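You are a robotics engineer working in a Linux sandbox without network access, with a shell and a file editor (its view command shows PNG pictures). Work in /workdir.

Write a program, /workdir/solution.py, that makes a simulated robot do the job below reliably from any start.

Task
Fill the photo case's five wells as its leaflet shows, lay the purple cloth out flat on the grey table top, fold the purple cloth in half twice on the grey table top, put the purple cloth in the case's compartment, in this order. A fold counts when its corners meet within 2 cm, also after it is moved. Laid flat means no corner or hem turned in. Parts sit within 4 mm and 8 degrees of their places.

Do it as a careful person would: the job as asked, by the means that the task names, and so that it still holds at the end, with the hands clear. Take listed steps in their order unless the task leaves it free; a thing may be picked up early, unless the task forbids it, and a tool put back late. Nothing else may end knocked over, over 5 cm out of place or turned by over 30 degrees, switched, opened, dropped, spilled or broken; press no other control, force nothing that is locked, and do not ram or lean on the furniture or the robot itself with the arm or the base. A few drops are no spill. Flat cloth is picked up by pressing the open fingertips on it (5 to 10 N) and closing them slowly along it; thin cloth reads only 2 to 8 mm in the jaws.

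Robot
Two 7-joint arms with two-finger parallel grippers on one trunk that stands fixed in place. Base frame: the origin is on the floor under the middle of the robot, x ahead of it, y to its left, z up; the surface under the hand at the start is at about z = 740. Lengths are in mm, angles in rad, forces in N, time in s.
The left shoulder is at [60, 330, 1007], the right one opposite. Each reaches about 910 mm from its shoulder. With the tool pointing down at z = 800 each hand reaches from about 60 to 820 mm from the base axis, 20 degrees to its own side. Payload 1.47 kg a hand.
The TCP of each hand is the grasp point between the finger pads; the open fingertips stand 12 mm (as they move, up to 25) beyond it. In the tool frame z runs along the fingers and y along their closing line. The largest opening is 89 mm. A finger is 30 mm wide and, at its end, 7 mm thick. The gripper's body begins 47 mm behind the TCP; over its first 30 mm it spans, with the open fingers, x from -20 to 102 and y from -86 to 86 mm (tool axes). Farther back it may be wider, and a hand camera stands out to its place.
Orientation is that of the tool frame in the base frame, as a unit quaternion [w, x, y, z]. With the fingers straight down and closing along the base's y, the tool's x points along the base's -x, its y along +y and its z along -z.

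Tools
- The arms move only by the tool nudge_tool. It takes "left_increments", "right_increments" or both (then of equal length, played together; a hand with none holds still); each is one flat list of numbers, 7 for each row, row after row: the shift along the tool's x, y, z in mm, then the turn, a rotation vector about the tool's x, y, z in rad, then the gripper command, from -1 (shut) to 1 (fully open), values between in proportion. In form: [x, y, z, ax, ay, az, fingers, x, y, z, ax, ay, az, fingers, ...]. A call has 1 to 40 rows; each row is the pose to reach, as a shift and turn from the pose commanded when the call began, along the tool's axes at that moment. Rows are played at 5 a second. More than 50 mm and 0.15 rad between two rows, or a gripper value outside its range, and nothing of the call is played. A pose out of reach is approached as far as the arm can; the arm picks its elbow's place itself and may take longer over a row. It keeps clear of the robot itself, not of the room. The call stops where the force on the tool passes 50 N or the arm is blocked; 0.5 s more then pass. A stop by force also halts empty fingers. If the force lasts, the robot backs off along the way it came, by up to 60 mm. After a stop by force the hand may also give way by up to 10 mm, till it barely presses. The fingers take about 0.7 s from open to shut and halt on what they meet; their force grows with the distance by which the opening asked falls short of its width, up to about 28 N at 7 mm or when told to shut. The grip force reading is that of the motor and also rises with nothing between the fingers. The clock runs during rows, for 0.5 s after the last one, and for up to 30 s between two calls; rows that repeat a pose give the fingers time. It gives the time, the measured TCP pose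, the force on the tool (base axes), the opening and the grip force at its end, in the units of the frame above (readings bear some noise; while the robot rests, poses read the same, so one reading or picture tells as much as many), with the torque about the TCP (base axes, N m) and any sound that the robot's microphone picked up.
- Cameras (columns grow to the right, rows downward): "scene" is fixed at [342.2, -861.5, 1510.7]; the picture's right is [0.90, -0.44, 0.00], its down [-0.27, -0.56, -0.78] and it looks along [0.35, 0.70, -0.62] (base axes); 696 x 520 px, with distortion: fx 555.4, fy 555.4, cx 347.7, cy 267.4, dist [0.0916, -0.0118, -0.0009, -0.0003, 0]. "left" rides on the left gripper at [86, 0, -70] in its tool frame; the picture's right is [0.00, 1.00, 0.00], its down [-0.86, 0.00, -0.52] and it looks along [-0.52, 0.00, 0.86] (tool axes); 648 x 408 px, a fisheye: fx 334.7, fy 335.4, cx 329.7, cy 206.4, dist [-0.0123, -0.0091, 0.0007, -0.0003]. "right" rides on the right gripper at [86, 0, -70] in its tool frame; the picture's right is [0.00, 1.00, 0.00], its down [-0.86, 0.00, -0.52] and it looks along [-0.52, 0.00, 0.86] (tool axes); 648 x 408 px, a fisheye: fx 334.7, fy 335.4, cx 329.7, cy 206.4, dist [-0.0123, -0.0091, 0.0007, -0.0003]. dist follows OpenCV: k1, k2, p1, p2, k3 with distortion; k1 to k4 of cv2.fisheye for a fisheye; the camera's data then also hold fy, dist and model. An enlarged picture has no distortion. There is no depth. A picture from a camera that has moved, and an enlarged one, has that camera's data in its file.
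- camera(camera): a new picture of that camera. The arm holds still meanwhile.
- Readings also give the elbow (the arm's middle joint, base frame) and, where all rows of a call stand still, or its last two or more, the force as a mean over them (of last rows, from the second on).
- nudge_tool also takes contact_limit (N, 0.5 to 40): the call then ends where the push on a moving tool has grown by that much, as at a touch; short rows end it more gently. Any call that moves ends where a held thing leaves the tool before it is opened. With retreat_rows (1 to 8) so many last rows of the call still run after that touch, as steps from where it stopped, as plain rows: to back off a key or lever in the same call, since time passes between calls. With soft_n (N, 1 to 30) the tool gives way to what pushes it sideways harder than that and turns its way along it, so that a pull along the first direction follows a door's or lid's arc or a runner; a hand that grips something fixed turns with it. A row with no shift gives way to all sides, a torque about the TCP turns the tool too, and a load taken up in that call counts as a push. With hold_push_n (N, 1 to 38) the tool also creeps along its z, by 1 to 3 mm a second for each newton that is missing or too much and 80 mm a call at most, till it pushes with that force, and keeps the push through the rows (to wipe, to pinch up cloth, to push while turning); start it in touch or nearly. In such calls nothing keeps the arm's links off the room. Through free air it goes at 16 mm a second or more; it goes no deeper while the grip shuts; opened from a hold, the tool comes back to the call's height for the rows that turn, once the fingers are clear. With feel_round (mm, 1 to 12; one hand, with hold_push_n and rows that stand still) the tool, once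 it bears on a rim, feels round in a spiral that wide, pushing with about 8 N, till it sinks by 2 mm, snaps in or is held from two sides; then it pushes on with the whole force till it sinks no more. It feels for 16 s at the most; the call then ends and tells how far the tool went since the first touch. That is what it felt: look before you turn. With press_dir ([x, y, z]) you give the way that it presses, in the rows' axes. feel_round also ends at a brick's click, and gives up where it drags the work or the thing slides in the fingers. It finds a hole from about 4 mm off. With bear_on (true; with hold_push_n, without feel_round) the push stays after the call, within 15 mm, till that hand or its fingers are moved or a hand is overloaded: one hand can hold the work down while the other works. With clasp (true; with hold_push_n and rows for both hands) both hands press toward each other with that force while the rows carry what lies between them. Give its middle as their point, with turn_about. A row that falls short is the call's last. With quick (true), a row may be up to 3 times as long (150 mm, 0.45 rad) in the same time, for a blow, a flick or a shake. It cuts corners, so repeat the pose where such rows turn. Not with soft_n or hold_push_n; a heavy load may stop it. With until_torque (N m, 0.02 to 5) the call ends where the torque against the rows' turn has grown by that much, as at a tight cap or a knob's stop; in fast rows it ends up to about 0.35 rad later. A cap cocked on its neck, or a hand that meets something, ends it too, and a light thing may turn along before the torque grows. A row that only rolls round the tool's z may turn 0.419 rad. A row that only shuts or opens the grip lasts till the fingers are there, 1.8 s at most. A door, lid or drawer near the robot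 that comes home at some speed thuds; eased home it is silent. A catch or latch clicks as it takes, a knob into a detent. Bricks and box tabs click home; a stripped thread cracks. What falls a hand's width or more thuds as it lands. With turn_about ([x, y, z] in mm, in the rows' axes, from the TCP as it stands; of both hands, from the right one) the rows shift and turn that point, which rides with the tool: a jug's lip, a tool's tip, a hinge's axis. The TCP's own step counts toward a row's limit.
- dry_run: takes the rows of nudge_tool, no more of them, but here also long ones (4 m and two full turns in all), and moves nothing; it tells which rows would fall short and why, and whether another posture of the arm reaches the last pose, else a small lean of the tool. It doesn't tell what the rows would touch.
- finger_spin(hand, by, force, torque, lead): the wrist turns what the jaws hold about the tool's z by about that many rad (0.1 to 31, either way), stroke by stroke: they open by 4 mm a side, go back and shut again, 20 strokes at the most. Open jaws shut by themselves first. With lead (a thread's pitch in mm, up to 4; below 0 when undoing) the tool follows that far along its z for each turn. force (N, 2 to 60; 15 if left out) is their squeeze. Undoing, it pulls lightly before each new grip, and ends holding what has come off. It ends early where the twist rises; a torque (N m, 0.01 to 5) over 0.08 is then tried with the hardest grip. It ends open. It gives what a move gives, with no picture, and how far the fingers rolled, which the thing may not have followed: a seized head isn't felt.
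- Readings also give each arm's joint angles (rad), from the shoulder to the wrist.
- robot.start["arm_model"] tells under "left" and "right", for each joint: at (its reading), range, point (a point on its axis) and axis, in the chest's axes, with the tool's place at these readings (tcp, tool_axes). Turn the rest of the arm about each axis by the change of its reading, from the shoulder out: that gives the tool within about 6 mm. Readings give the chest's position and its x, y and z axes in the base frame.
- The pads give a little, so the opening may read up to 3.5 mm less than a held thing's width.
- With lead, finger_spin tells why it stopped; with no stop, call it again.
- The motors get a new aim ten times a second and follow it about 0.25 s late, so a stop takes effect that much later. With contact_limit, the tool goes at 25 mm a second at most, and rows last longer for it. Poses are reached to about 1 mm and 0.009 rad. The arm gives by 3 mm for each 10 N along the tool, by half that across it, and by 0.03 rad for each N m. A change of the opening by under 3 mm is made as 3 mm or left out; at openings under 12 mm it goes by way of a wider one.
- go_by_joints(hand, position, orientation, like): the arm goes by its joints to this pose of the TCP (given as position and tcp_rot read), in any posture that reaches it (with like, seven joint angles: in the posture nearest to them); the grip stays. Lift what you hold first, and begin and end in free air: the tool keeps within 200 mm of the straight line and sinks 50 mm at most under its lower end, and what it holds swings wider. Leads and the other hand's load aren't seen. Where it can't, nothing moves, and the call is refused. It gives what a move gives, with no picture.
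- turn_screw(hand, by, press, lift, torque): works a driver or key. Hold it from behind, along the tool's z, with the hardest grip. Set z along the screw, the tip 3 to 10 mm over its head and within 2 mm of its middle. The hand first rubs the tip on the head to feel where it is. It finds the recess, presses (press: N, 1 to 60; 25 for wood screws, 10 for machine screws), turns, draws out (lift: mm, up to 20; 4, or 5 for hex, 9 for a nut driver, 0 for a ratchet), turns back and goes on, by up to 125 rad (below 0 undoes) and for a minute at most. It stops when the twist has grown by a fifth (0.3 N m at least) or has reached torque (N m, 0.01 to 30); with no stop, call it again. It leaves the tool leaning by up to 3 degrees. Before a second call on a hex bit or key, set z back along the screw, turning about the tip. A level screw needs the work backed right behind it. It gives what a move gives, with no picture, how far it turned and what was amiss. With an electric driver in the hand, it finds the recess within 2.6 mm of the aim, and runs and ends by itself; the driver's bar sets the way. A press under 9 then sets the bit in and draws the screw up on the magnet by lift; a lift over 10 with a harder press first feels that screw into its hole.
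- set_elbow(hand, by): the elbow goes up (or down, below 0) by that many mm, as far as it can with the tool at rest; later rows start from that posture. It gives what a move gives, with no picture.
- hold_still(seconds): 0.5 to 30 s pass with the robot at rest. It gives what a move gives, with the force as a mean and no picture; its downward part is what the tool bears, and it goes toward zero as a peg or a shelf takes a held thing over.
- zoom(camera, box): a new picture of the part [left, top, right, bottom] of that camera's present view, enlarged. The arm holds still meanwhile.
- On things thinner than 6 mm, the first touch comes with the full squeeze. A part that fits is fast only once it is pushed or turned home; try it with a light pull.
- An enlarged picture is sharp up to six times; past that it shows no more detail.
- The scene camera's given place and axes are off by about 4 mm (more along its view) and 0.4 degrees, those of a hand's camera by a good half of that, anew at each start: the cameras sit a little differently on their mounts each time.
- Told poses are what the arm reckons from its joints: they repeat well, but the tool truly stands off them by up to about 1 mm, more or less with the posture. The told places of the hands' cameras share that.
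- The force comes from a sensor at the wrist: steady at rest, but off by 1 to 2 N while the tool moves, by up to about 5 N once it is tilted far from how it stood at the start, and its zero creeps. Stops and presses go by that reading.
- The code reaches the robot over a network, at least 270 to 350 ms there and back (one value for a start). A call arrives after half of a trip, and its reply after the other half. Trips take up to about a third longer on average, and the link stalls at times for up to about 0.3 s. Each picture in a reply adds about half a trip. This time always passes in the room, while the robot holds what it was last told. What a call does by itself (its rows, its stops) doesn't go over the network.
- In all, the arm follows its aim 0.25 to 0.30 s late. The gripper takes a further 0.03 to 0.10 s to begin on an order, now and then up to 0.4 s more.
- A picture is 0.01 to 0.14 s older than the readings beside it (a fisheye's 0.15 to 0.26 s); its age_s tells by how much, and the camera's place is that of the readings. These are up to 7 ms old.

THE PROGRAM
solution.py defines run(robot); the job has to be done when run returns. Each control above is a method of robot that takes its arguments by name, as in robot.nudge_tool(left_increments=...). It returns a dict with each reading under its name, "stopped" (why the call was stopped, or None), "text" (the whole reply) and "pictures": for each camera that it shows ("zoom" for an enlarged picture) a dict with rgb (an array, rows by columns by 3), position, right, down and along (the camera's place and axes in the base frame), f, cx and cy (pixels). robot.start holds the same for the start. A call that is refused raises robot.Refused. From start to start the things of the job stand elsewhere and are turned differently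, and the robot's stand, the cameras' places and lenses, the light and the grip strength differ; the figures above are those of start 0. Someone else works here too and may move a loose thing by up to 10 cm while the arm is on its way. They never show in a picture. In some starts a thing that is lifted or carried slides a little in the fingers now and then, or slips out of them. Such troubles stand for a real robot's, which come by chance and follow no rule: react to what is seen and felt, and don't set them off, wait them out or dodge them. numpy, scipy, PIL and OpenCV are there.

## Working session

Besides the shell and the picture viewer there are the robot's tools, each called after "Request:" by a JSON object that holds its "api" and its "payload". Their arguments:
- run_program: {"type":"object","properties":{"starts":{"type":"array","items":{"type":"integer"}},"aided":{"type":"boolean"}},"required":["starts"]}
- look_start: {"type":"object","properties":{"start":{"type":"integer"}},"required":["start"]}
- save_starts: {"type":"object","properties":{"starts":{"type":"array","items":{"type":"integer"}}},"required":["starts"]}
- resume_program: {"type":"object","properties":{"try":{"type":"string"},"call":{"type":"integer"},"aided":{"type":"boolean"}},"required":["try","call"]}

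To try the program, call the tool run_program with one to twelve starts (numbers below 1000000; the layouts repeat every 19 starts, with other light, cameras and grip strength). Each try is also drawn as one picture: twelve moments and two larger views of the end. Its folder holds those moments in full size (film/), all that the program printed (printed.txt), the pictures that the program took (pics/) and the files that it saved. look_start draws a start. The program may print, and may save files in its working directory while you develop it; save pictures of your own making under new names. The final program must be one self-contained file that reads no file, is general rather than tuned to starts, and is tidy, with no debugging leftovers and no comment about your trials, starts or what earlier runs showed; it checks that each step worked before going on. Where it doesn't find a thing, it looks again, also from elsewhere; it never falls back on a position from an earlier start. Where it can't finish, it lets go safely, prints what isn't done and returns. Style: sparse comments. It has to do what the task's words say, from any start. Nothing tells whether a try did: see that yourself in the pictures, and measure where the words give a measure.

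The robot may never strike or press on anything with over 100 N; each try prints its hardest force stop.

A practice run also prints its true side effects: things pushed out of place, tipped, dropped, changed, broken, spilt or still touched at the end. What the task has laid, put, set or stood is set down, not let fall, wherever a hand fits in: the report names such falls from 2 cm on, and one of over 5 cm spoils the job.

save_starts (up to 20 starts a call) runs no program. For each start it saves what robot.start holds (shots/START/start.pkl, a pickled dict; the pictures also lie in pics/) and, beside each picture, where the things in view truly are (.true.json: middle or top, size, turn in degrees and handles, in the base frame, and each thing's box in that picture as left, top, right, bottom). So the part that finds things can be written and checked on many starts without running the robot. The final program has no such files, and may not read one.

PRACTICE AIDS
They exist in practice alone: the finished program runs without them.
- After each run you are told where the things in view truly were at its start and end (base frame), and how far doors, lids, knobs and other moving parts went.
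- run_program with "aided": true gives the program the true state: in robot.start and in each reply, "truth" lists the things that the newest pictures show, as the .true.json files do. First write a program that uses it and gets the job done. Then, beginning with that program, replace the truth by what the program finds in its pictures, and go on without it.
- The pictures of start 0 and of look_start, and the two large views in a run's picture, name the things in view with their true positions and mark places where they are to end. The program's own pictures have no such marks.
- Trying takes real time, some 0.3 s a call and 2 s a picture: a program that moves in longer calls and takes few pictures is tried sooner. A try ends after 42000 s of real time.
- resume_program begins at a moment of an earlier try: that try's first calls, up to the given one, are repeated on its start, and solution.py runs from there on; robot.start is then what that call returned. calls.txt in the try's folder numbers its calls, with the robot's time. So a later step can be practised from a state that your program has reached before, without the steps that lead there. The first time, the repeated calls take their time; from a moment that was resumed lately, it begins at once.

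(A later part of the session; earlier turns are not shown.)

```bash
cd /workdir; cat src/base.py src/motion.py
```

```text
from contextlib import suppress
from functools import cache, cached_property
from itertools import cycle, islice, permutations, product

import cv2
import numpy as np
from scipy import ndimage
from scipy.interpolate import BPoly
from scipy.spatial import ConvexHull
from scipy.spatial.transform import Rotation

TABLE_Z = 740.0
UP = np.array([0.0, 0.0, 1.0])
MAX_OPENING = 89.0
CAMERA_IN_TOOL = np.array([86.0, 0.0, -70.0])
CAMERA_PITCH = 31.1
GRIPPER_BODY = np.array([[[-24, -52, -90], [24, 52, -47]], [[-58, -20, -123], [-24, 20, -85]],
                         [[-37, -52, -160], [37, 52, -90]], [[-45, -55, -270], [45, 55, -160]],
                         [[74, -14, -101], [110, 14, -68]]], float)


class GiveUp(Exception):
    """A step cannot be finished."""


# ---------------------------------------------------------------- geometry

def norm(v):
    return float(np.linalg.norm(v))


def unit(v):
    v = np.asarray(v, float)
    return v / np.maximum(np.linalg.norm(v, axis=-1, keepdims=True), 1e-9)


def dot(a, b):
    return (a * b).sum(-1)


def ramp(value, zero, one):
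    return np.clip((value - zero) / (one - zero), 0, 1)


def at(xy, z):
    xy = np.asarray(xy, float)[..., :2]
    return np.concatenate([xy, np.broadcast_to(z, xy.shape[:-1])[..., None]], -1)


def heading(degrees):
    a = np.radians(degrees)
    return np.stack([np.cos(a), np.sin(a)], -1)


def bearing(v):
    return float(np.degrees(np.arctan2(v[1], v[0])))


def wrap(degrees):
    return (degrees + 180.0) % 360.0 - 180.0


def left_of(v):
    return np.array([-v[1], v[0]])


def turn(axis, degrees):
    return Rotation.from_rotvec(unit(axis) * np.radians(degrees)).as_matrix()


def angle_between(a, b):
    return float(np.degrees(np.arccos(np.clip(unit(a) @ unit(b), -1, 1))))


def lattice(low, high, step):
    """Points of a grid, x along its columns."""
    return np.dstack(np.meshgrid(np.arange(low[0], high[0], step), np.arange(low[1], high[1], step))).astype(float)


def tool_axes(yaw, pitch=0.0, roll=0.0):
    """Fingers down, the camera facing `yaw`; pitch swings the fingertips toward that heading."""
    return turn(UP, yaw) @ np.diag([-1.0, 1.0, -1.0]) @ turn([0, 1, 0], -pitch) @ turn([0, 0, 1], roll)


def tip_length(opening):
    """How far the fingertips stand beyond the TCP; the linkage pushes them out as it shuts."""
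    return np.sqrt(55.0 ** 2 - (opening / 2 - 8) ** 2) - 29.5


def upper_side(rot):
    """The way from the lower finger to the upper one; nil if they stand about level."""
    return np.sign(rot[2, 1]) * (abs(rot[2, 1]) > 0.25) * rot[:, 1]


def finger_blocks(opening):
    """Pads and links as (low corner, high corner) in the tool's axes."""
    blocks = np.array([[[-15.5, 0, -41], [15.5, 7, 0]], [[-8, 7, -41], [8, 14, -12]],
                       [[-15, 0, -65], [15, 21, -41]], [[-8, 15, -100], [8, 50, -60]]]) + [0, opening / 2, tip_length(opening)]
    return [*blocks, *np.sort(blocks * [1, -1, 1], axis=1)]


def skin(blocks, step):
    """Points over the faces of blocks."""
    points = []
    for low, high in blocks:
        grid = np.stack(np.meshgrid(*[np.linspace(a, b, int(np.ceil((b - a) / step)) + 1) for a, b in zip(low, high)]), -1)
        points.append(grid[((grid == low) | (grid == high)).any(-1)])
    return np.vstack(points)


@cache
def gripper_points(opening):
    return np.vstack([skin(finger_blocks(opening), 11), skin(GRIPPER_BODY, 24)])


class Prism:
    """The convex hull of some points on the table, up to a height."""

    def __init__(self, points, top):
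        self.sides, self.top = ConvexHull(points).equations, top

    def gap(self, points):
        return (np.asarray(points, float)[..., :2] @ self.sides[:, :2].T + self.sides[:, 2]).max(-1)

    def distance(self, points):
        side, above = self.gap(points), points[..., 2] - self.top
        return np.hypot(np.maximum(side, 0), np.maximum(above, 0)) + np.minimum(np.maximum(side, above), 0)


class Box(Prism):
    """An upright box standing on the table; `yaw` is the heading of its length."""

    def __init__(self, centre, yaw, length, width, top=TABLE_Z):
        self.centre, self.yaw, self.top = np.array(centre[:2], float), yaw, top
        self.half = np.array([length, width]) / 2
        self.axes = np.array([heading(yaw), heading(yaw + 90)])

    def point(self, local):
        return self.centre + np.asarray(local, float) @ self.axes

    def local(self, points):
        return (np.asarray(points, float)[..., :2] - self.centre) @ self.axes.T

    def corners(self):
        return self.point(self.half * [[1, 1], [-1, 1], [-1, -1], [1, -1]])

    def outline(self, per_side=16):
        corners, steps = self.corners(), np.arange(per_side)[:, None, None] / per_side
        return (corners + steps * (np.roll(corners, -1, 0) - corners)).reshape(-1, 2)

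    def gap(self, points):
        """Distance from the footprint, negative inside it."""
        over = np.abs(self.local(points)) - self.half
        return np.linalg.norm(np.maximum(over, 0), axis=-1) + np.minimum(over.max(-1), 0)


# ---------------------------------------------------------------- cameras

class View:
    """A picture with its camera model."""

    def __init__(self, picture, tool=None, mount=None, cast=(0, 0, 0)):
        self.rgb = np.ascontiguousarray(picture["rgb"], np.uint8)
        self.size = np.array(self.rgb.shape[1::-1])
        self.cast = cast
        self.told_origin = np.array(picture["position"], float)
        axes = np.array([picture["right"], picture["down"], picture["along"]], float).T
        u, _, vt = np.linalg.svd(axes)
        self.told_axes = u @ vt
        self.focal = np.array([picture["f"], picture.get("fy", picture["f"])], float)
        self.centre = np.array([picture["cx"], picture["cy"]], float)
        self.model = picture.get("model")
        self.dist = np.array(picture.get("dist", np.zeros(5)), float)
        self.tool = tool
        self.remount(mount)

    def remount(self, mount):
        self.origin, self.axes = self.told_origin, self.told_axes
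        if mount is not None and self.tool is not None:
            tool_rot = self.tool[1]
            self.origin = self.told_origin + tool_rot @ mount[:3]
            self.axes = Rotation.from_rotvec(tool_rot @ mount[3:] / 1000).as_matrix() @ self.told_axes

    @cached_property
    def raw_tone(self):
        red, green, blue = cv2.split(np.log((cv2.GaussianBlur(self.rgb.astype(np.float32), (0, 0), 0.8) + 8) / 160))
        tone = cv2.merge([red - green, green - blue, (red + green + blue) / 3])
        for block in [*finger_blocks(self.tool[2]), GRIPPER_BODY[0]] if self.tool else []:
            points = self.tool[0] + skin([block + [[-1], [1]]], 15) @ self.tool[1].T
            hull = cv2.convexHull(np.int32(np.clip(self.project(points), -9999, 9999)))
            cv2.fillConvexPoly(tone, hull, (np.nan,) * 3)
        return tone

    def tone_at(self, pixels):
        """Logs of red over green, green over blue and brightness; NaN outside the picture and on the gripper."""
        flat = np.asarray(pixels, np.float32).reshape(-1, 2)
        rows = np.zeros((len(flat) // 1024 + 1, 1024, 2), np.float32)
        rows.reshape(-1, 2)[:len(flat)] = np.clip(flat, -9, 9999)
        tone = cv2.remap(self.raw_tone, rows, None, cv2.INTER_LINEAR, borderValue=(np.nan,) * 3)
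        return tone.reshape(-1, 3)[:len(flat)].reshape(np.shape(pixels)[:-1] + (3,)) - np.float32(self.cast)

    def tone(self, points):
        return self.tone_at(self.project(points))

    def _spread(self, theta):
        k, t2 = self.dist, theta * theta
        return 1 + t2 * (k[0] + t2 * (k[1] + t2 * (k[2] + t2 * k[3])))

    def _distort(self, xy):
        k1, k2, p1, p2, k3 = self.dist
        x, y = xy[..., 0], xy[..., 1]
        r2 = np.minimum(x * x + y * y, 1.5)
        gain = 1 + r2 * (k1 + r2 * (k2 + r2 * k3))
        return np.stack([x * gain + 2 * p1 * x * y + p2 * (r2 + 2 * x * x),
                         y * gain + p1 * (r2 + 2 * y * y) + 2 * p2 * x * y], -1)

    def project(self, points):
        local = (np.asarray(points, float) - self.origin) @ self.axes
        if self.model == "fisheye":
            radius = np.maximum(np.hypot(local[..., 0], local[..., 1]), 1e-9)
            theta = np.minimum(np.arctan2(radius, local[..., 2]), 1.6)
            xy = local[..., :2] * (theta * self._spread(theta) / radius)[..., None]
        else:
            xy = local[..., :2] / np.maximum(local[..., 2:], 1e-3)
            if self.model is not None:
                xy = self._distort(xy)
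        return xy * self.focal + self.centre

    def rays(self, pixels):
        seen = (np.asarray(pixels, float) - self.centre) / self.focal
        if self.model == "fisheye":
            radius = np.maximum(np.linalg.norm(seen, axis=-1, keepdims=True), 1e-9)
            theta = radius
            for _ in range(8):
                theta = radius / self._spread(theta)
            local = np.concatenate([seen / radius * np.sin(theta), np.cos(theta)], -1)
        else:
            xy = seen
            if self.model is not None:
                for _ in range(8):
                    xy = xy + seen - self._distort(xy)
            local = np.concatenate([xy, np.ones_like(xy[..., :1])], -1)
        world = local @ self.axes.T
        return world / np.linalg.norm(world, axis=-1, keepdims=True)

    def on_plane(self, pixels, z):
        ray = self.rays(pixels)
        return self.origin + ray * (z - self.origin[2]) / np.minimum(ray[..., 2:], -1e-3)


def largest_blob(mask):
    labels, count = ndimage.label(mask)
    return labels == 1 + np.argmax(np.bincount(labels.ravel())[1:]) if count else mask > 0


def disc(radius):
    return cv2.getStructuringElement(cv2.MORPH_ELLIPSE, (2 * radius + 1, 2 * radius + 1))


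# ---------------------------------------------------------------- motion

UPPER_ARM, FOREARM, WRIST = (52.5, 293.0), (77.5, 342.5), (76.0, 246.0)
TOOL_BALLS = np.array([[0, 0, 5, 18], [0, 35, -55, 30], [0, -35, -55, 30], [0, 25, -120, 42], [0, -25, -120, 42], [-35, 0, -104, 22],
                       [92, 0, -85, 24], [55, 0, -95, 22], [0, 0, -180, 55], [0, 0, -240, 55]], float)


class Posture:
    """An arm with its elbow straight up, for one pose of the tool or a stack of them."""

    def __init__(self, hand, position, rot):
        self.shoulder, self.position, self.rot = hand.shoulder, np.asarray(position, float), rot
        upper, fore, along = np.hypot(*UPPER_ARM), np.hypot(*FOREARM), rot[..., 2]
        back = self.position - WRIST[1] * along - hand.shoulder
        hinge = unit(np.cross(UP, back))
        for _ in range(6):
            self.wrist = back + WRIST[0] * unit(np.cross(hinge, along))
            out, length = unit(at(self.wrist, 0)), np.linalg.norm(self.wrist, axis=-1)
            slope = np.arccos(self.wrist[..., 2] / length)
            lift, drop = (np.arccos(np.clip((a * a + length ** 2 - b * b) / (2 * a * length), -1, 1))
                          for a, b in ((upper, fore), (fore, upper)))
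            tilt = slope + drop + np.arctan2(*FOREARM)
            self.forearm = at(out * np.sin(tilt)[..., None], np.cos(tilt))
            before, hinge = hinge, unit(np.cross(self.forearm, along))
        self.elbow = upper * at(out * np.sin(slope - lift)[..., None], np.cos(slope - lift))
        level, lean = np.cross(UP, out), slope - lift - np.arctan2(*UPPER_ARM)
        twist = np.arctan2(dot(np.cross(level, hinge), self.forearm), dot(level, hinge))
        bend = np.arccos(np.clip(dot(self.forearm, along), -1, 1))
        self.roll = np.arctan2(-dot(hinge, rot[..., 0]), -dot(hinge, rot[..., 1]))
        self.joints = np.stack([hand.sense * np.arctan2(out[..., 1], out[..., 0]), lean, 0 * lean, tilt - lean,
                                hand.sense * twist, bend, hand.sense * self.roll], -1)
        # Radians to spare before a joint's end or a singularity.
        self.ease = np.min([2.9 - np.abs(self.roll), bend - 0.2, 2.45 - bend, 1.9 - np.abs(twist),
                            tilt - lean - 0.75, 3.12 - tilt + lean, 100 * dot(before, hinge) - 99], axis=0)

    @cached_property
    def balls(self):
        """Rows of centre and radius that cover the arm: the gripper first, the upper arm last."""
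        arm = [(self.wrist - reach * self.forearm, 60) for reach in range(0, 301, 60)]
        arm += [(self.elbow * share, 75) for share in (1, 0.66, 0.33, 0)]
        return np.vstack([np.c_[self.position + TOOL_BALLS[:, :3] @ self.rot.T, TOOL_BALLS[:, 3]],
                          [np.r_[self.shoulder + centre, radius] for centre, radius in arm]])


def ball_gap(first, second):
    return float((np.linalg.norm(first[:, None, :3] - second[:, :3], axis=2) - first[:, 3:] - second[:, 3]).min())


class Hand:
    def __init__(self, side, start):
        self.side = side
        model = start["arm_model"][side]
        self.shoulder, self.sense = np.add(model["point"][0], start["chest position"]), np.sign(model["axis"][0][2])
        self.mount, self.cast = np.zeros(6), np.zeros(3)
        self.lens = start["pictures"][side]
        self.read(start)
        self.opening = self.width

    def read(self, reply):
        w, x, y, z = reply[self.side + "_tcp_rot"]
        self.rot = Rotation.from_quat([x, y, z, w]).as_matrix()
        self.pos = np.array(reply[self.side + "_position"], float)
        self.force = np.array(reply[self.side + "_ft_force"], float)
        self.width = float(reply[self.side + "_width"])
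        self.elbow = np.array(reply[self.side + "_elbow"], float) - self.shoulder
        self.joints = np.array(reply[self.side + "_joint angles"], float)
        self.roll = self.sense * self.joints[6]

    def reaches(self, position, rot, spare=0.0):
        return Posture(self, position, rot).ease > spare

    def viewpoint(self):
        """The camera as it stands now, for aiming; it holds no present picture."""
        axes = self.rot @ turn([0, 1, 0], -CAMERA_PITCH)
        return View(dict(self.lens, position=self.pos + self.rot @ CAMERA_IN_TOOL,
                         right=axes[:, 1], down=-axes[:, 0], along=axes[:, 2]))

    def view(self, picture):
        return View(picture, (self.pos, self.rot, self.width), self.mount, self.cast)

    def yaw(self):
        return bearing(self.rot[:, 1]) - 90

    def twist(self, pose=None):
        """The yaw of a pose or of the present one, counted from the arm's own bearing and kept off the wrist's stop."""
        position, rot, *_ = pose or (self.pos, self.rot)
        return np.clip((bearing(rot[:, 1]) - 90 - bearing(position - self.shoulder)) % 360, 60, 300)

    def fingertips(self):
        return self.pos + tip_length(20) * self.rot[:, 2]

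    def rest(self, pose=None):
        return self.shoulder + [310, 100 * np.sign(self.shoulder[1]), 25], tool_axes(self.twist(pose)), None

    def vantage(self, target, distance, yaw, pitch=0, off=22):
        """A pose near that yaw in which the camera sees the target, `off` degrees from the fingers' line."""
        axis = at(left_of(self.shoulder - target), 0)
        ways = product((0, 15, -15, 30, -30, 45), range(-180, 180, 20))
        for lean, swerve in sorted(ways, key=lambda way: 3 * abs(way[0]) + abs(way[1])):
            rot = turn(axis, lean) @ tool_axes(yaw + swerve, pitch)
            posture = Posture(self, target - rot @ (CAMERA_IN_TOOL + distance * turn([0, 1, 0], -off)[:, 2]), rot)
            if posture.ease > 0 and norm(posture.wrist[:2]) > 190:
                return posture.position, rot
        raise GiveUp(f"the {self.side} hand cannot get a view of {np.round(target)}")

    def turn_between(self, roll_now, rot_from, position, rot_to):
        """Split a turn into a swing of the tool's z and the roll that stays off the wrist's stop."""
        axis = np.cross(rot_from[:, 2], rot_to[:, 2])
        swing = unit(axis) * np.arctan2(norm(axis), rot_from[:, 2] @ rot_to[:, 2])
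        swung = Rotation.from_rotvec(swing).as_matrix() @ rot_from
        roll = np.arctan2(rot_to[:, 0] @ swung[:, 1], rot_to[:, 0] @ swung[:, 0])
        if abs(roll) > 0.15:
            roll += 2 * np.pi * np.round((Posture(self, position, rot_to).roll - roll_now - roll) / (2 * np.pi))
        return swing, roll, roll_now + roll


class Robot:
    """Moves and pictures in the base frame."""

    def __init__(self, api):
        self.api = api
        self.left, self.right = self.hands = Hand("left", api.start), Hand("right", api.start)

    def note(self, reply):
        self.left.read(reply)
        self.right.read(reply)
        return reply

    def play(self, tracks, **options):
        """Play rows of (position, axes, opening) per hand; False if a call was cut short."""
        count = len(next(iter(tracks.values())))
        first = last = 0
        while last < count:
            rows, last = {hand: [] for hand in tracks}, first
            while last < min(count, first + 40):
                steps = {hand: np.r_[hand.rot.T @ (track[last][0] - hand.pos),
                                     Rotation.from_matrix(hand.rot.T @ track[last][1]).as_rotvec(),
                                     np.clip(2 * track[last][2] / MAX_OPENING - 1, -1, 1)]
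                         for hand, track in tracks.items()}
                if max(norm(step[3:6]) for step in steps.values()) > 2.9:
                    break
                for hand, step in steps.items():
                    rows[hand] += np.round(step, 5).tolist()
                last += 1
            reply = self.note(self.api.nudge_tool(**{hand.side + "_increments": rows[hand] for hand in rows}, **options))
            aims = {hand: track[last - 1] for hand, track in tracks.items()}
            for hand, aim in aims.items():
                hand.opening = aim[2]
            if reply["stopped"] or any(norm(hand.pos - aim[0]) > 16 or norm(hand.rot - aim[1]) > 0.2 for hand, aim in aims.items()):
                return False
            first = last - 1
        return True

    def rows(self, paths, speed=240.0, spin=0.72):
        """Rows that take hands together through waypoints (position, axes, opening); None keeps a value."""
        tracks = {hand: [] for hand in paths}
        state = {hand: (hand.pos, hand.rot, hand.opening, hand.roll) for hand in paths}
        for index in range(len(next(iter(paths.values())))):
            legs, count = {}, 1
            for hand, path in paths.items():
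                pos, rot, opening, wrist = state[hand]
                goal = [old if new is None else new for old, new in zip(state[hand], path[index])]
                shift = np.asarray(goal[0], float) - pos
                swing, roll, wrist = hand.turn_between(wrist, rot, pos + shift, goal[1])
                legs[hand] = (pos, shift, rot, swing, roll, opening, goal[2] - opening)
                state[hand] = (pos + shift, goal[1], goal[2], wrist)
                count = max(count, int(np.ceil(5 * max(norm(shift) / speed, np.hypot(norm(swing), roll) / spin))))
            for hand, (pos, shift, rot, swing, roll, opening, spread) in legs.items():
                for s in np.arange(1, count + 1) / count:
                    axes = Rotation.from_rotvec(swing * s).as_matrix() @ rot @ turn(UP, np.degrees(roll * s))
                    tracks[hand].append((pos + shift * s, axes, opening + spread * s))
        return tracks

    def follow(self, paths, speed=240.0, settle=1, **options):
        return self.play({hand: track + track[-1:] * settle for hand, track in self.rows(paths, speed).items()}, **options)

    def rearrange(self, goals, again=True):
        """Take hands to their goals and an idle one to rest, in the order that keeps the arms apart."""
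        def nearest(paths):
            balls = [[Posture(hand, *row[:2]).balls for row in track] for hand, track in self.rows(paths).items()]
            return round(min(30, *map(ball_gap, *balls)) / 3)

        stay, goals = (None, None, None), {hand: goals.get(hand) or hand.rest() for hand in self.hands}
        orders = [{hand: [goals[hand]] for hand in self.hands}]
        orders += [{first: [goals[first], stay], second: [stay, goals[second]]} for first, second in (self.hands, self.hands[::-1])]
        orders += [{hand: [hand.rest(), hand.rest(goals[hand]), *path] for hand, path in order.items()} for order in orders]
        if self.follow(max(orders, key=nearest)):
            return True
        say("  REARRANGE FAILED")
        for hand in 2 * self.hands:
            if again and norm(hand.pos - hand.rest()[0]) > 20:
                self.move(hand, at(hand.pos, max(hand.pos[2], TABLE_Z + 180)))
                self.swing_to(hand, *hand.rest()[:2])
        return again and self.rearrange(goals, False)

    def move(self, hand, position=None, rot=None, opening=None, **options):
        return self.follow({hand: [(position, rot, opening)]}, **options)

    def travel(self, hand, position, rot, opening=None, floor=TABLE_Z + 130):
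        """Go there by way of a height at which the hand clears what is on the table."""
        path = [(at(hand.pos, floor), None, None)] if hand.pos[2] < floor - 1 else []
        if position[2] < floor:
            path.append((at(position, floor), rot, opening))
        return self.follow({hand: path + [(position, rot, opening)]})

    def swing_to(self, hand, position, rot):
        """Go by the joints to that pose with the elbow up, if there is a way."""
        x, y, z, w = Rotation.from_matrix(rot).as_quat()
        with suppress(self.api.Refused):
            self.note(self.api.go_by_joints(hand=hand.side, position=position.tolist(), orientation=[w, x, y, z],
                                            like=Posture(hand, position, rot).joints.tolist()))

    def untangle(self, hand):
        """In free air, bring an elbow that has drifted round back to the top."""
        upright = Posture(hand, hand.pos, hand.rot)
        with suppress(self.api.Refused):
            if norm(hand.elbow - upright.elbow) > 80:
                self.note(self.api.set_elbow(hand=hand.side, by=float(max(upright.elbow[2] - hand.elbow[2], 10))))
        if norm(hand.elbow - upright.elbow) > 110 or abs(hand.joints[2]) > 1.0:
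            self.swing_to(hand, upright.position, upright.rot)

    def grip(self, hands, opening, rows=1, settle=1, **options):
        """Open or shut; of jaws held aslant the lower finger stays in its place."""
        tracks = {}
        for hand in hands:
            widths = np.interp(range(1, rows + settle + 1), (0, rows), (hand.opening, opening))
            tracks[hand] = [(hand.pos + upper_side(hand.rot) * (max(width, 4) - max(hand.opening, 4)) / 2, hand.rot, width)
                            for width in widths]
        return self.play(tracks, **options)

    def look(self, hand, bare=False):
        """A wide picture; unless bare, the gripper is masked in it."""
        picture = self.api.camera(camera=hand.side)["pictures"][hand.side]
        return View(picture, cast=hand.cast) if bare else hand.view(picture)

    def zoom(self, hand, centre, radius):
        """An enlarged picture of the ball of that radius round `centre`."""
        aim = hand.viewpoint()
        pixels, size = aim.project(centre + radius * heading(np.arange(0, 360, 45)) @ aim.axes[:, :2].T), aim.size
        low = np.clip(pixels.min(0), 0, size - 40)
        box = np.r_[low, np.clip(pixels.max(0), low + 39, size - 1)]
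        picture = self.api.zoom(camera=hand.side, box=np.round(box).tolist())["pictures"]["zoom"]
        return hand.view(picture)
```

```bash
cd /workdir; cat src/partsee.py src/room.py
```

```text
# ---------------------------------------------------------------- seeing the parts

class Kind:
    """A turned part: its profile as (height, radius, colour of the stretch that ends there), from the foot up."""

    def __init__(self, name, key_colour, diameter, profile, rims):
        self.name, self.key_colour, self.radius, self.rims = name, key_colour, diameter / 2, np.array(rims, float)
        self.profile = np.array([(0, 0)] + [point[:2] for point in profile], float)
        self.colours = [point[2] for point in profile]
        self.height = self.profile[:, 0].max()

    @cache
    def stencil(self, slant):
        """Per colour, spots in the picture plane and their weights, for a view `slant` degrees off the axis."""
        sine, cosine = np.sin(np.radians(slant)), np.cos(np.radians(slant))
        names = sorted({colour for colour in self.colours if colour})
        canvas, depth = np.zeros((101, 101), int), []
        around = heading(np.arange(0, 360, 1.5))
        for start, end, colour in zip(self.profile, self.profile[1:], self.colours):
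            for height, radius in np.linspace(start, end, int(1.5 * norm(end - start)) + 2):
                height, (front, side) = height - self.height / 2, (radius * around).T
                label = np.full(len(side), names.index(colour) + 1 if colour else -1)
                depth.append(np.c_[height * cosine + front * sine, height * sine - front * cosine, side, label])
        depth = np.vstack(depth)
        _, along, across, label = np.round(depth[np.argsort(depth[:, 0])]).astype(int).T
        canvas[across + 50, along + 50] = label
        spots, stencil = lattice((-50, -50), (51, 51), 2), {}
        for label, colour in enumerate(names, 1):
            inside = canvas == label
            halo = (cv2.dilate(np.uint8(inside), disc(5)) > 0) & ~inside & (canvas >= 0)
            weights = (inside - 0.8 * halo * inside.sum() / max(halo.sum(), 1))[::2, ::2] * 8 / ((canvas > 0).sum() + (canvas != 0).sum())
            stencil[colour] = spots[weights != 0], weights[weights != 0]
        return stencil


# In the leaflet's order; each stands upright in the well of its own width.
KINDS = [
    Kind("puck light", "white", 52,
         [(0, 26, None), (28.5, 26, None), (28.5, 23, "white"), (32, 22, "white"), (33, 0, "white")],
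         [(1.5, 25.9), (28.4, 26), (31.5, 22)]),
    Kind("macro lens", "black", 38.5,
         [(0, 18.6, "black"), (8, 19, "black"), (30, 19, "black"), (38, 18.6, "black"), (38, 15.4, "black"), (38, 0, "blue")],
         [(0, 18.6), (38, 18.65), (38, 15.45)]),
    Kind("ball head", "blue", 29,
         [(0, 14.4, "blue"), (30, 14.4, "blue"), (34, 11, "blue"), (41, 8, None), (46, 4, None),
          (46, 12.5, "black"), (51, 12.5, "black"), (51, 3, "black"), (56, 3, None), (56, 0, None)],
         [(0.7, 14.3), (30, 14.4), (46.5, 12.6), (50.9, 12.35), (55.6, 3)]),
    Kind("putty pot", "green", 33.7,
         [(0, 16.5, "cream"), (27, 16.5, "cream"), (36, 16.75, "green"), (36, 0, "green")],
         [(1.3, 16.5), (27.3, 16.7), (35.4, 16.65)]),
    Kind("lens spray", "yellow", 22,
         [(0, 11, "yellow"), (41, 11, "yellow"), (46, 7.5, "yellow"), (62, 7.5, "white"), (62, 0, "white")],
         [(1.2, 10.9), (45.8, 7.7), (61.2, 7.45)]),
]


class Part:
    def __init__(self, kind, centre, axis, score=0.0):
        self.kind, self.centre, self.axis, self.score = kind, np.array(centre, float), unit(axis), score
        self.foot = self.centre - self.axis * kind.height / 2
        self.tilt = angle_between(axis, UP)

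    def moved(self, shift, rot=np.eye(3)):
        return Part(self.kind, shift + rot @ self.centre, rot @ self.axis, self.score)

    def distance(self, points):
        offset = points - self.centre
        along = offset @ self.axis
        side = np.linalg.norm(offset - along[..., None] * self.axis, axis=-1) - self.kind.radius
        along = np.abs(along) - self.kind.height / 2
        return np.hypot(np.maximum(side, 0), np.maximum(along, 0)) + np.minimum(np.maximum(side, along), 0)

    def frame(self, eye):
        side = unit(np.cross(self.axis, eye - self.centre))
        return np.array([np.cross(side, self.axis), side, self.axis])

    def visible_edges(self, eye, sunk):
        """Points and outward directions on the rims and flanks that show, in `frame` from the foot."""
        eye, kind, points, outward = self.frame(eye) @ (eye - self.foot), self.kind, [], []
        for height, radius in kind.rims:
            rim, out = ring(UP * height, radius, int(2.5 * radius) + 6)
            points.append(rim)
            outward.append(np.cross(np.cross(UP, out), eye - rim))
        for (low, radius), (high, other) in zip(kind.profile, kind.profile[1:]):
            for sense in (-1, 1) if high - low > 4.5 and abs(radius - other) < 0.5 else ():
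                out = at(heading(sense * np.degrees(np.arccos(min(radius / eye[0], 1)))), 0)
                heights = np.arange(low + 2, high - 1, 2)
                points.append(radius * out + np.outer(heights, UP))
                outward.append(np.tile(out, (len(heights), 1)))
        points, outward = np.vstack(points), unit(np.vstack(outward))
        sight = points[:, None] + unit(eye - points)[:, None] * np.arange(1, 70, 1.0)[:, None]
        girth = np.interp(sight[..., 2], kind.profile[1:-1, 0], kind.profile[1:-1, 1], left=0, right=0)
        shown = ~(np.hypot(sight[..., 0], sight[..., 1]) < girth - 0.9).any(1) & (points[:, 2] >= sunk)
        return points[shown], outward[shown]


TOPPLED = [at(heading(yaw) * np.sin(np.radians(tilt)), np.cos(np.radians(tilt)))
           for tilt, step in ((30, 45), (50, 30), (68, 15), (90, 15), (110, 30)) for yaw in range(0, 360, step)]


def match_part(view, kind, guess, reach, ground, axes):
    """The pose within `reach` of the guess whose colours best match the picture."""
    sight, span = unit(view.origin - guess), 2 * int(reach / 2) + 52
    plane = np.array([unit(np.cross(view.axes[:, 1], -sight)), unit(np.cross(-sight, np.cross(view.axes[:, 1], -sight)))])
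    patch = guess + lattice((-span, -span), (span + 1, span + 1), 2) @ plane
    tone = view.tone(patch)
    fields = {colour: np.float32(likeness(tone, colour)) for colour in kind.stencil(0)}
    best = Part(kind, guess, UP, -1.0)
    for axis in axes:
        along, score = unit(plane @ axis + 1e-6), -0.1 * (axis[2] < 0.99)
        for colour, (spots, weights) in kind.stencil(5 * round(angle_between(axis, sight) / 5)).items():
            kernel = np.zeros((53, 53), np.float32)
            np.add.at(kernel, tuple(np.round(spots @ [along, left_of(along)] / 2).astype(int).T[::-1] + 26), weights)
            score = score + cv2.matchTemplate(fields[colour], kernel, cv2.TM_CCORR)
        row, column = np.unravel_index(score.argmax(), score.shape)
        if score[row, column] > best.score:
            height = ground + kind.height / 2 * abs(axis[2]) + kind.radius * norm(axis[:2])
            best = Part(kind, view.on_plane(view.project(patch[row + 26, column + 26]), height), axis, float(score[row, column]))
    return best


def spot_parts(view, kinds, allowed, ground):
    """Likely places of those kinds in a wide picture, the likeliest first."""
    grid = lattice(*FIELD, 3)
    tone, free, found = view.tone(at(grid, TABLE_Z + 30)), allowed(grid), []
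    for kind in kinds:
        field = np.float32(likeness(tone, kind.key_colour) * np.isfinite(tone[..., 0]))
        blobs = (cv2.GaussianBlur(field, (0, 0), kind.radius / 6) - cv2.GaussianBlur(field, (0, 0), kind.radius / 2.5)) * free
        peaks = np.argwhere((blobs == ndimage.maximum_filter(blobs, 15)) & (blobs > 0.08))
        for row, column in sorted(peaks, key=lambda peak: -blobs[tuple(peak)])[:4]:
            found.append(match_part(view, kind, at(grid[row, column], TABLE_Z + 30), 24, ground(grid[row, column]), [UP] + TOPPLED))
    return sorted(found, key=lambda part: -part.score)


def refine_part(views, part, reaches=(6, 4, 2.5, 1.5, 1), slack=(20, 20, 20, 10, 10), sunk=0.0):
    """The part fitted to the edges in the pictures; its score is the share of its edges that was seen."""
    for reach in reaches:
        tilts = part.frame(part.centre + [1.0, 0.37, 0.21])[:2]
        edges = {view: (*part.visible_edges(view.origin, sunk), part.frame(view.origin)) for view in views}

        def swing(values):
            return Rotation.from_rotvec(np.radians(values[3:]) @ tilts).as_matrix()

        def outline(values, view):
            points, outward, frame = edges[view]
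            return part.centre + values[:3] + (points - UP * part.kind.height / 2) @ frame @ swing(values).T, outward @ frame

        values, seen = fit_edges(views, outline, np.zeros(5), (reach,), any_step, slack)
        part = Part(part.kind, part.centre + values[:3], swing(values) @ part.axis, seen)
    return part


def locate_part(views, kind, guess, reach, ground):
    """The best fit near the guess, upright or toppled."""
    best = Part(kind, guess, UP)
    for axes in ([UP], TOPPLED):
        for view in views:
            match = match_part(view, kind, guess, reach, ground, axes)
            if match.score > 0.1:
                best = max(best, refine_part(views, match), key=lambda part: part.score)
            if best.score > 0.72:
                return best
    return best


# ---------------------------------------------------------------- what stands where

WELL_PLAY = 1.0


class Room:
    def __init__(self, robot):
        self.robot = robot
        self.table = self.case = self.board = self.leaflet = self.heap = None
        self.cloth = self.overview = None
        self.wells, self.parts = {}, {}
        self.sightings, self.false_leads = [], []

    def survey(self):
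        robot, left, right = self.robot, self.robot.left, self.robot.right
        for x, y in ((480, -230), (420, -160), (550, -300)):
            robot.follow({left: [(*left.vantage(at([x, y + 490], TABLE_Z), 590, 90, -18), MAX_OPENING)],
                          right: [(*right.vantage(at([x, y], TABLE_Z), 590, 270, -26, 26), MAX_OPENING)]})
            views = [robot.look(left), robot.look(right)]
            for hand, view in zip((left, right), views):
                hand.cast = view.cast = colour_cast(view)
            self.table = find_table(*views)
            if self.take_in(views) and self.heap:
                return
        raise GiveUp("the case or the cloth was not found")

    def take_in(self, views):
        case, heap = find_case(views[-1], self.table), find_heap(views, self.table)
        if heap is not None:
            self.cloth, self.heap = heap.mean(0), Prism(heap, TABLE_Z + 55)
        if case is not None:
            self.case, self.board, self.overview = case, find_board(views[-1], self.table), views[-1]
            known = [thing for thing in (self.case, self.board, self.heap) if thing]
            self.leaflet = find_leaflet(views[-1], self.table, known) or self.leaflet
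            say("  room", self.table.centre, case.centre, case.yaw, self.cloth)
        return case is not None

    def look_for_case(self):
        robot, hand = self.robot, self.robot.right
        for yaw in (270, 180, 90):
            target = at(np.minimum(self.case.centre, [550, -180]), TABLE_Z)
            robot.travel(hand, *hand.vantage(target, 560, yaw, -24, 24))
            if self.take_in([robot.look(hand)]):
                return
        raise GiveUp("the case was not found")

    def check_case(self, view):
        """Look for the case anew unless the picture shows it where it was."""
        case = find_case(view, self.table)
        if case is None or np.abs(case.corners() - self.case.corners()).max() > 15:
            self.robot.rearrange({})
            self.look_for_case()

    def compartment(self):
        return Box(self.case.point(COMPARTMENT_AT), self.case.yaw, *COMPARTMENT_SIZE)

    def foam(self):
        return Box(self.case.point(FOAM_AT), self.case.yaw, *FOAM_SIZE)

    def well_view(self, yaw, distance=290, along=0):
        hand, target = self.robot.right, at(self.case.point(np.add(FOAM_AT, [0, along])), CASE_TOP)
        yaw += bearing(target - hand.shoulder)
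        self.robot.travel(hand, *hand.vantage(target, distance, yaw, -12 if distance > 250 else 0, 20))
        return self.robot.zoom(hand, target, 0.42 * distance)

    def measure_wells(self, first_yaw):
        """Find the wells, give each its part by width, and learn how the right camera sits."""
        kinds = sorted(KINDS, key=lambda kind: -kind.radius)
        views = [self.well_view(first_yaw)]
        wells = find_wells(views[0], self.foam())
        if wells is None or np.abs(wells[:, 2] - [kind.radius + WELL_PLAY for kind in kinds]).max() > 2:
            return False
        wells[:, 2] = [kind.radius + WELL_PLAY for kind in kinds]
        views += [self.well_view(*pose) for pose in ((-70, 180, -50), (-160,), (-250,), (-250, 180, 50))]
        mount, places, seen = calibrate(views, wells)
        say("  calibrated", mount, seen * 100)
        if seen > 0.8:
            self.robot.right.mount = mount
            self.overview.remount(mount)
            self.case = find_case(self.overview, self.table) or self.case
            self.wells = dict(zip(kinds, self.case.local(places)))
        return seen > 0.8

    def well(self, kind):
        return self.case.point(self.wells[kind])

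    def ground(self, xy):
        if self.case.gap(xy) < 0:
            return CASE_FLOOR if self.compartment().gap(xy) < 0 else CASE_TOP
        return BOARD_TOP if self.board and self.board.gap(xy) < 0 else TABLE_Z

    def look_for_parts(self, kinds, attempt):
        """Note roughly where those parts are; each attempt looks from another place."""
        robot, hand = self.robot, self.robot.right
        corner = self.table.centre - self.table.half
        shift, yaw = (((240, 220), 270), ((240, 260), 180), ((200, 180), 90), ((300, 420), 270))[attempt % 4]
        robot.travel(hand, *hand.vantage(at(corner + shift, TABLE_Z), 480, yaw, -15, 20), MAX_OPENING)
        robot.untangle(hand)
        view = robot.look(hand)
        self.parts = {kind: part for kind, part in self.parts.items() if kind not in kinds}

        def allowed(grid):
            free = (self.table.gap(grid) < (15 if attempt < 2 else 90)) & (grid[..., 0] < corner[0] + 450)
            free &= np.linalg.norm(grid - hand.shoulder[:2], axis=-1) < 730
            if self.leaflet:
                free &= self.leaflet.gap(grid) > 20
            return free & (self.case.gap(grid) > 0) if attempt == 0 else free

        self.sightings = [part for part in spot_parts(view, kinds, allowed, self.ground) if part.score > 0.12]
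        self.parts.update({kind: leads[0] for kind in kinds if (leads := self.leads(kind))})
        for kind in kinds: say("  spotted", kind.name, [(p.centre[:2].round().tolist(), round(p.score * 100)) for p in self.leads(kind)])  # dev

    def leads(self, kind):
        """The sightings of that kind, the most promising first."""
        def promise(part):
            def here(others):
                return [other for other in others if norm((other.centre - part.centre)[:2]) < 24]

            rival = any(other.score > part.score for other in here(self.sightings))
            refuted = sum(other.kind is kind for other in here(self.false_leads))
            return part.score - 0.15 * rival - 0.25 * refuted - 0.3 * (self.foam().gap(part.centre) < 10)

        return sorted((part for part in self.sightings if part.kind is kind), key=promise, reverse=True)

    def furniture(self):
        return [thing for thing in (self.case, self.board, self.leaflet) if thing]

    def obstacles(self):
        case = self.case
        walls = [Box(case.point(middle), case.yaw, *size, CASE_TOP) for middle, size in CASE_BLOCKS]
        neighbour = Box(self.table.centre - [0, TABLE_SIZE[1] + 10], 0, *TABLE_SIZE, TABLE_Z + 70)
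        stand = [Box(hand.shoulder, 0, 150, 150, hand.shoulder[2] + 80) for hand in self.robot.hands]
        return walls + self.furniture()[1:] + stand + [neighbour, Box([0, 0], 0, 380, 940, TABLE_Z + 20)]

    def clearance(self, hand, position, rot, opening, skip=None):
        """How far the gripper and the wrist stay from what stands on the table, and from its top but for the fingertips."""
        things = self.obstacles() + [part for kind, part in self.parts.items() if kind is not skip]
        local = gripper_points(round(opening))
        points = np.vstack([position + local @ rot.T, hand.shoulder + Posture(hand, position, rot).wrist])
        height = points[:, 2] - TABLE_Z + np.r_[np.where(local[:, 2] > -20, 12, 0), 0]
        gaps = np.min([height] + [thing.distance(points) for thing in things], axis=0)
        return float(min(gaps[:-1].min(), gaps[-1] - 75))
```

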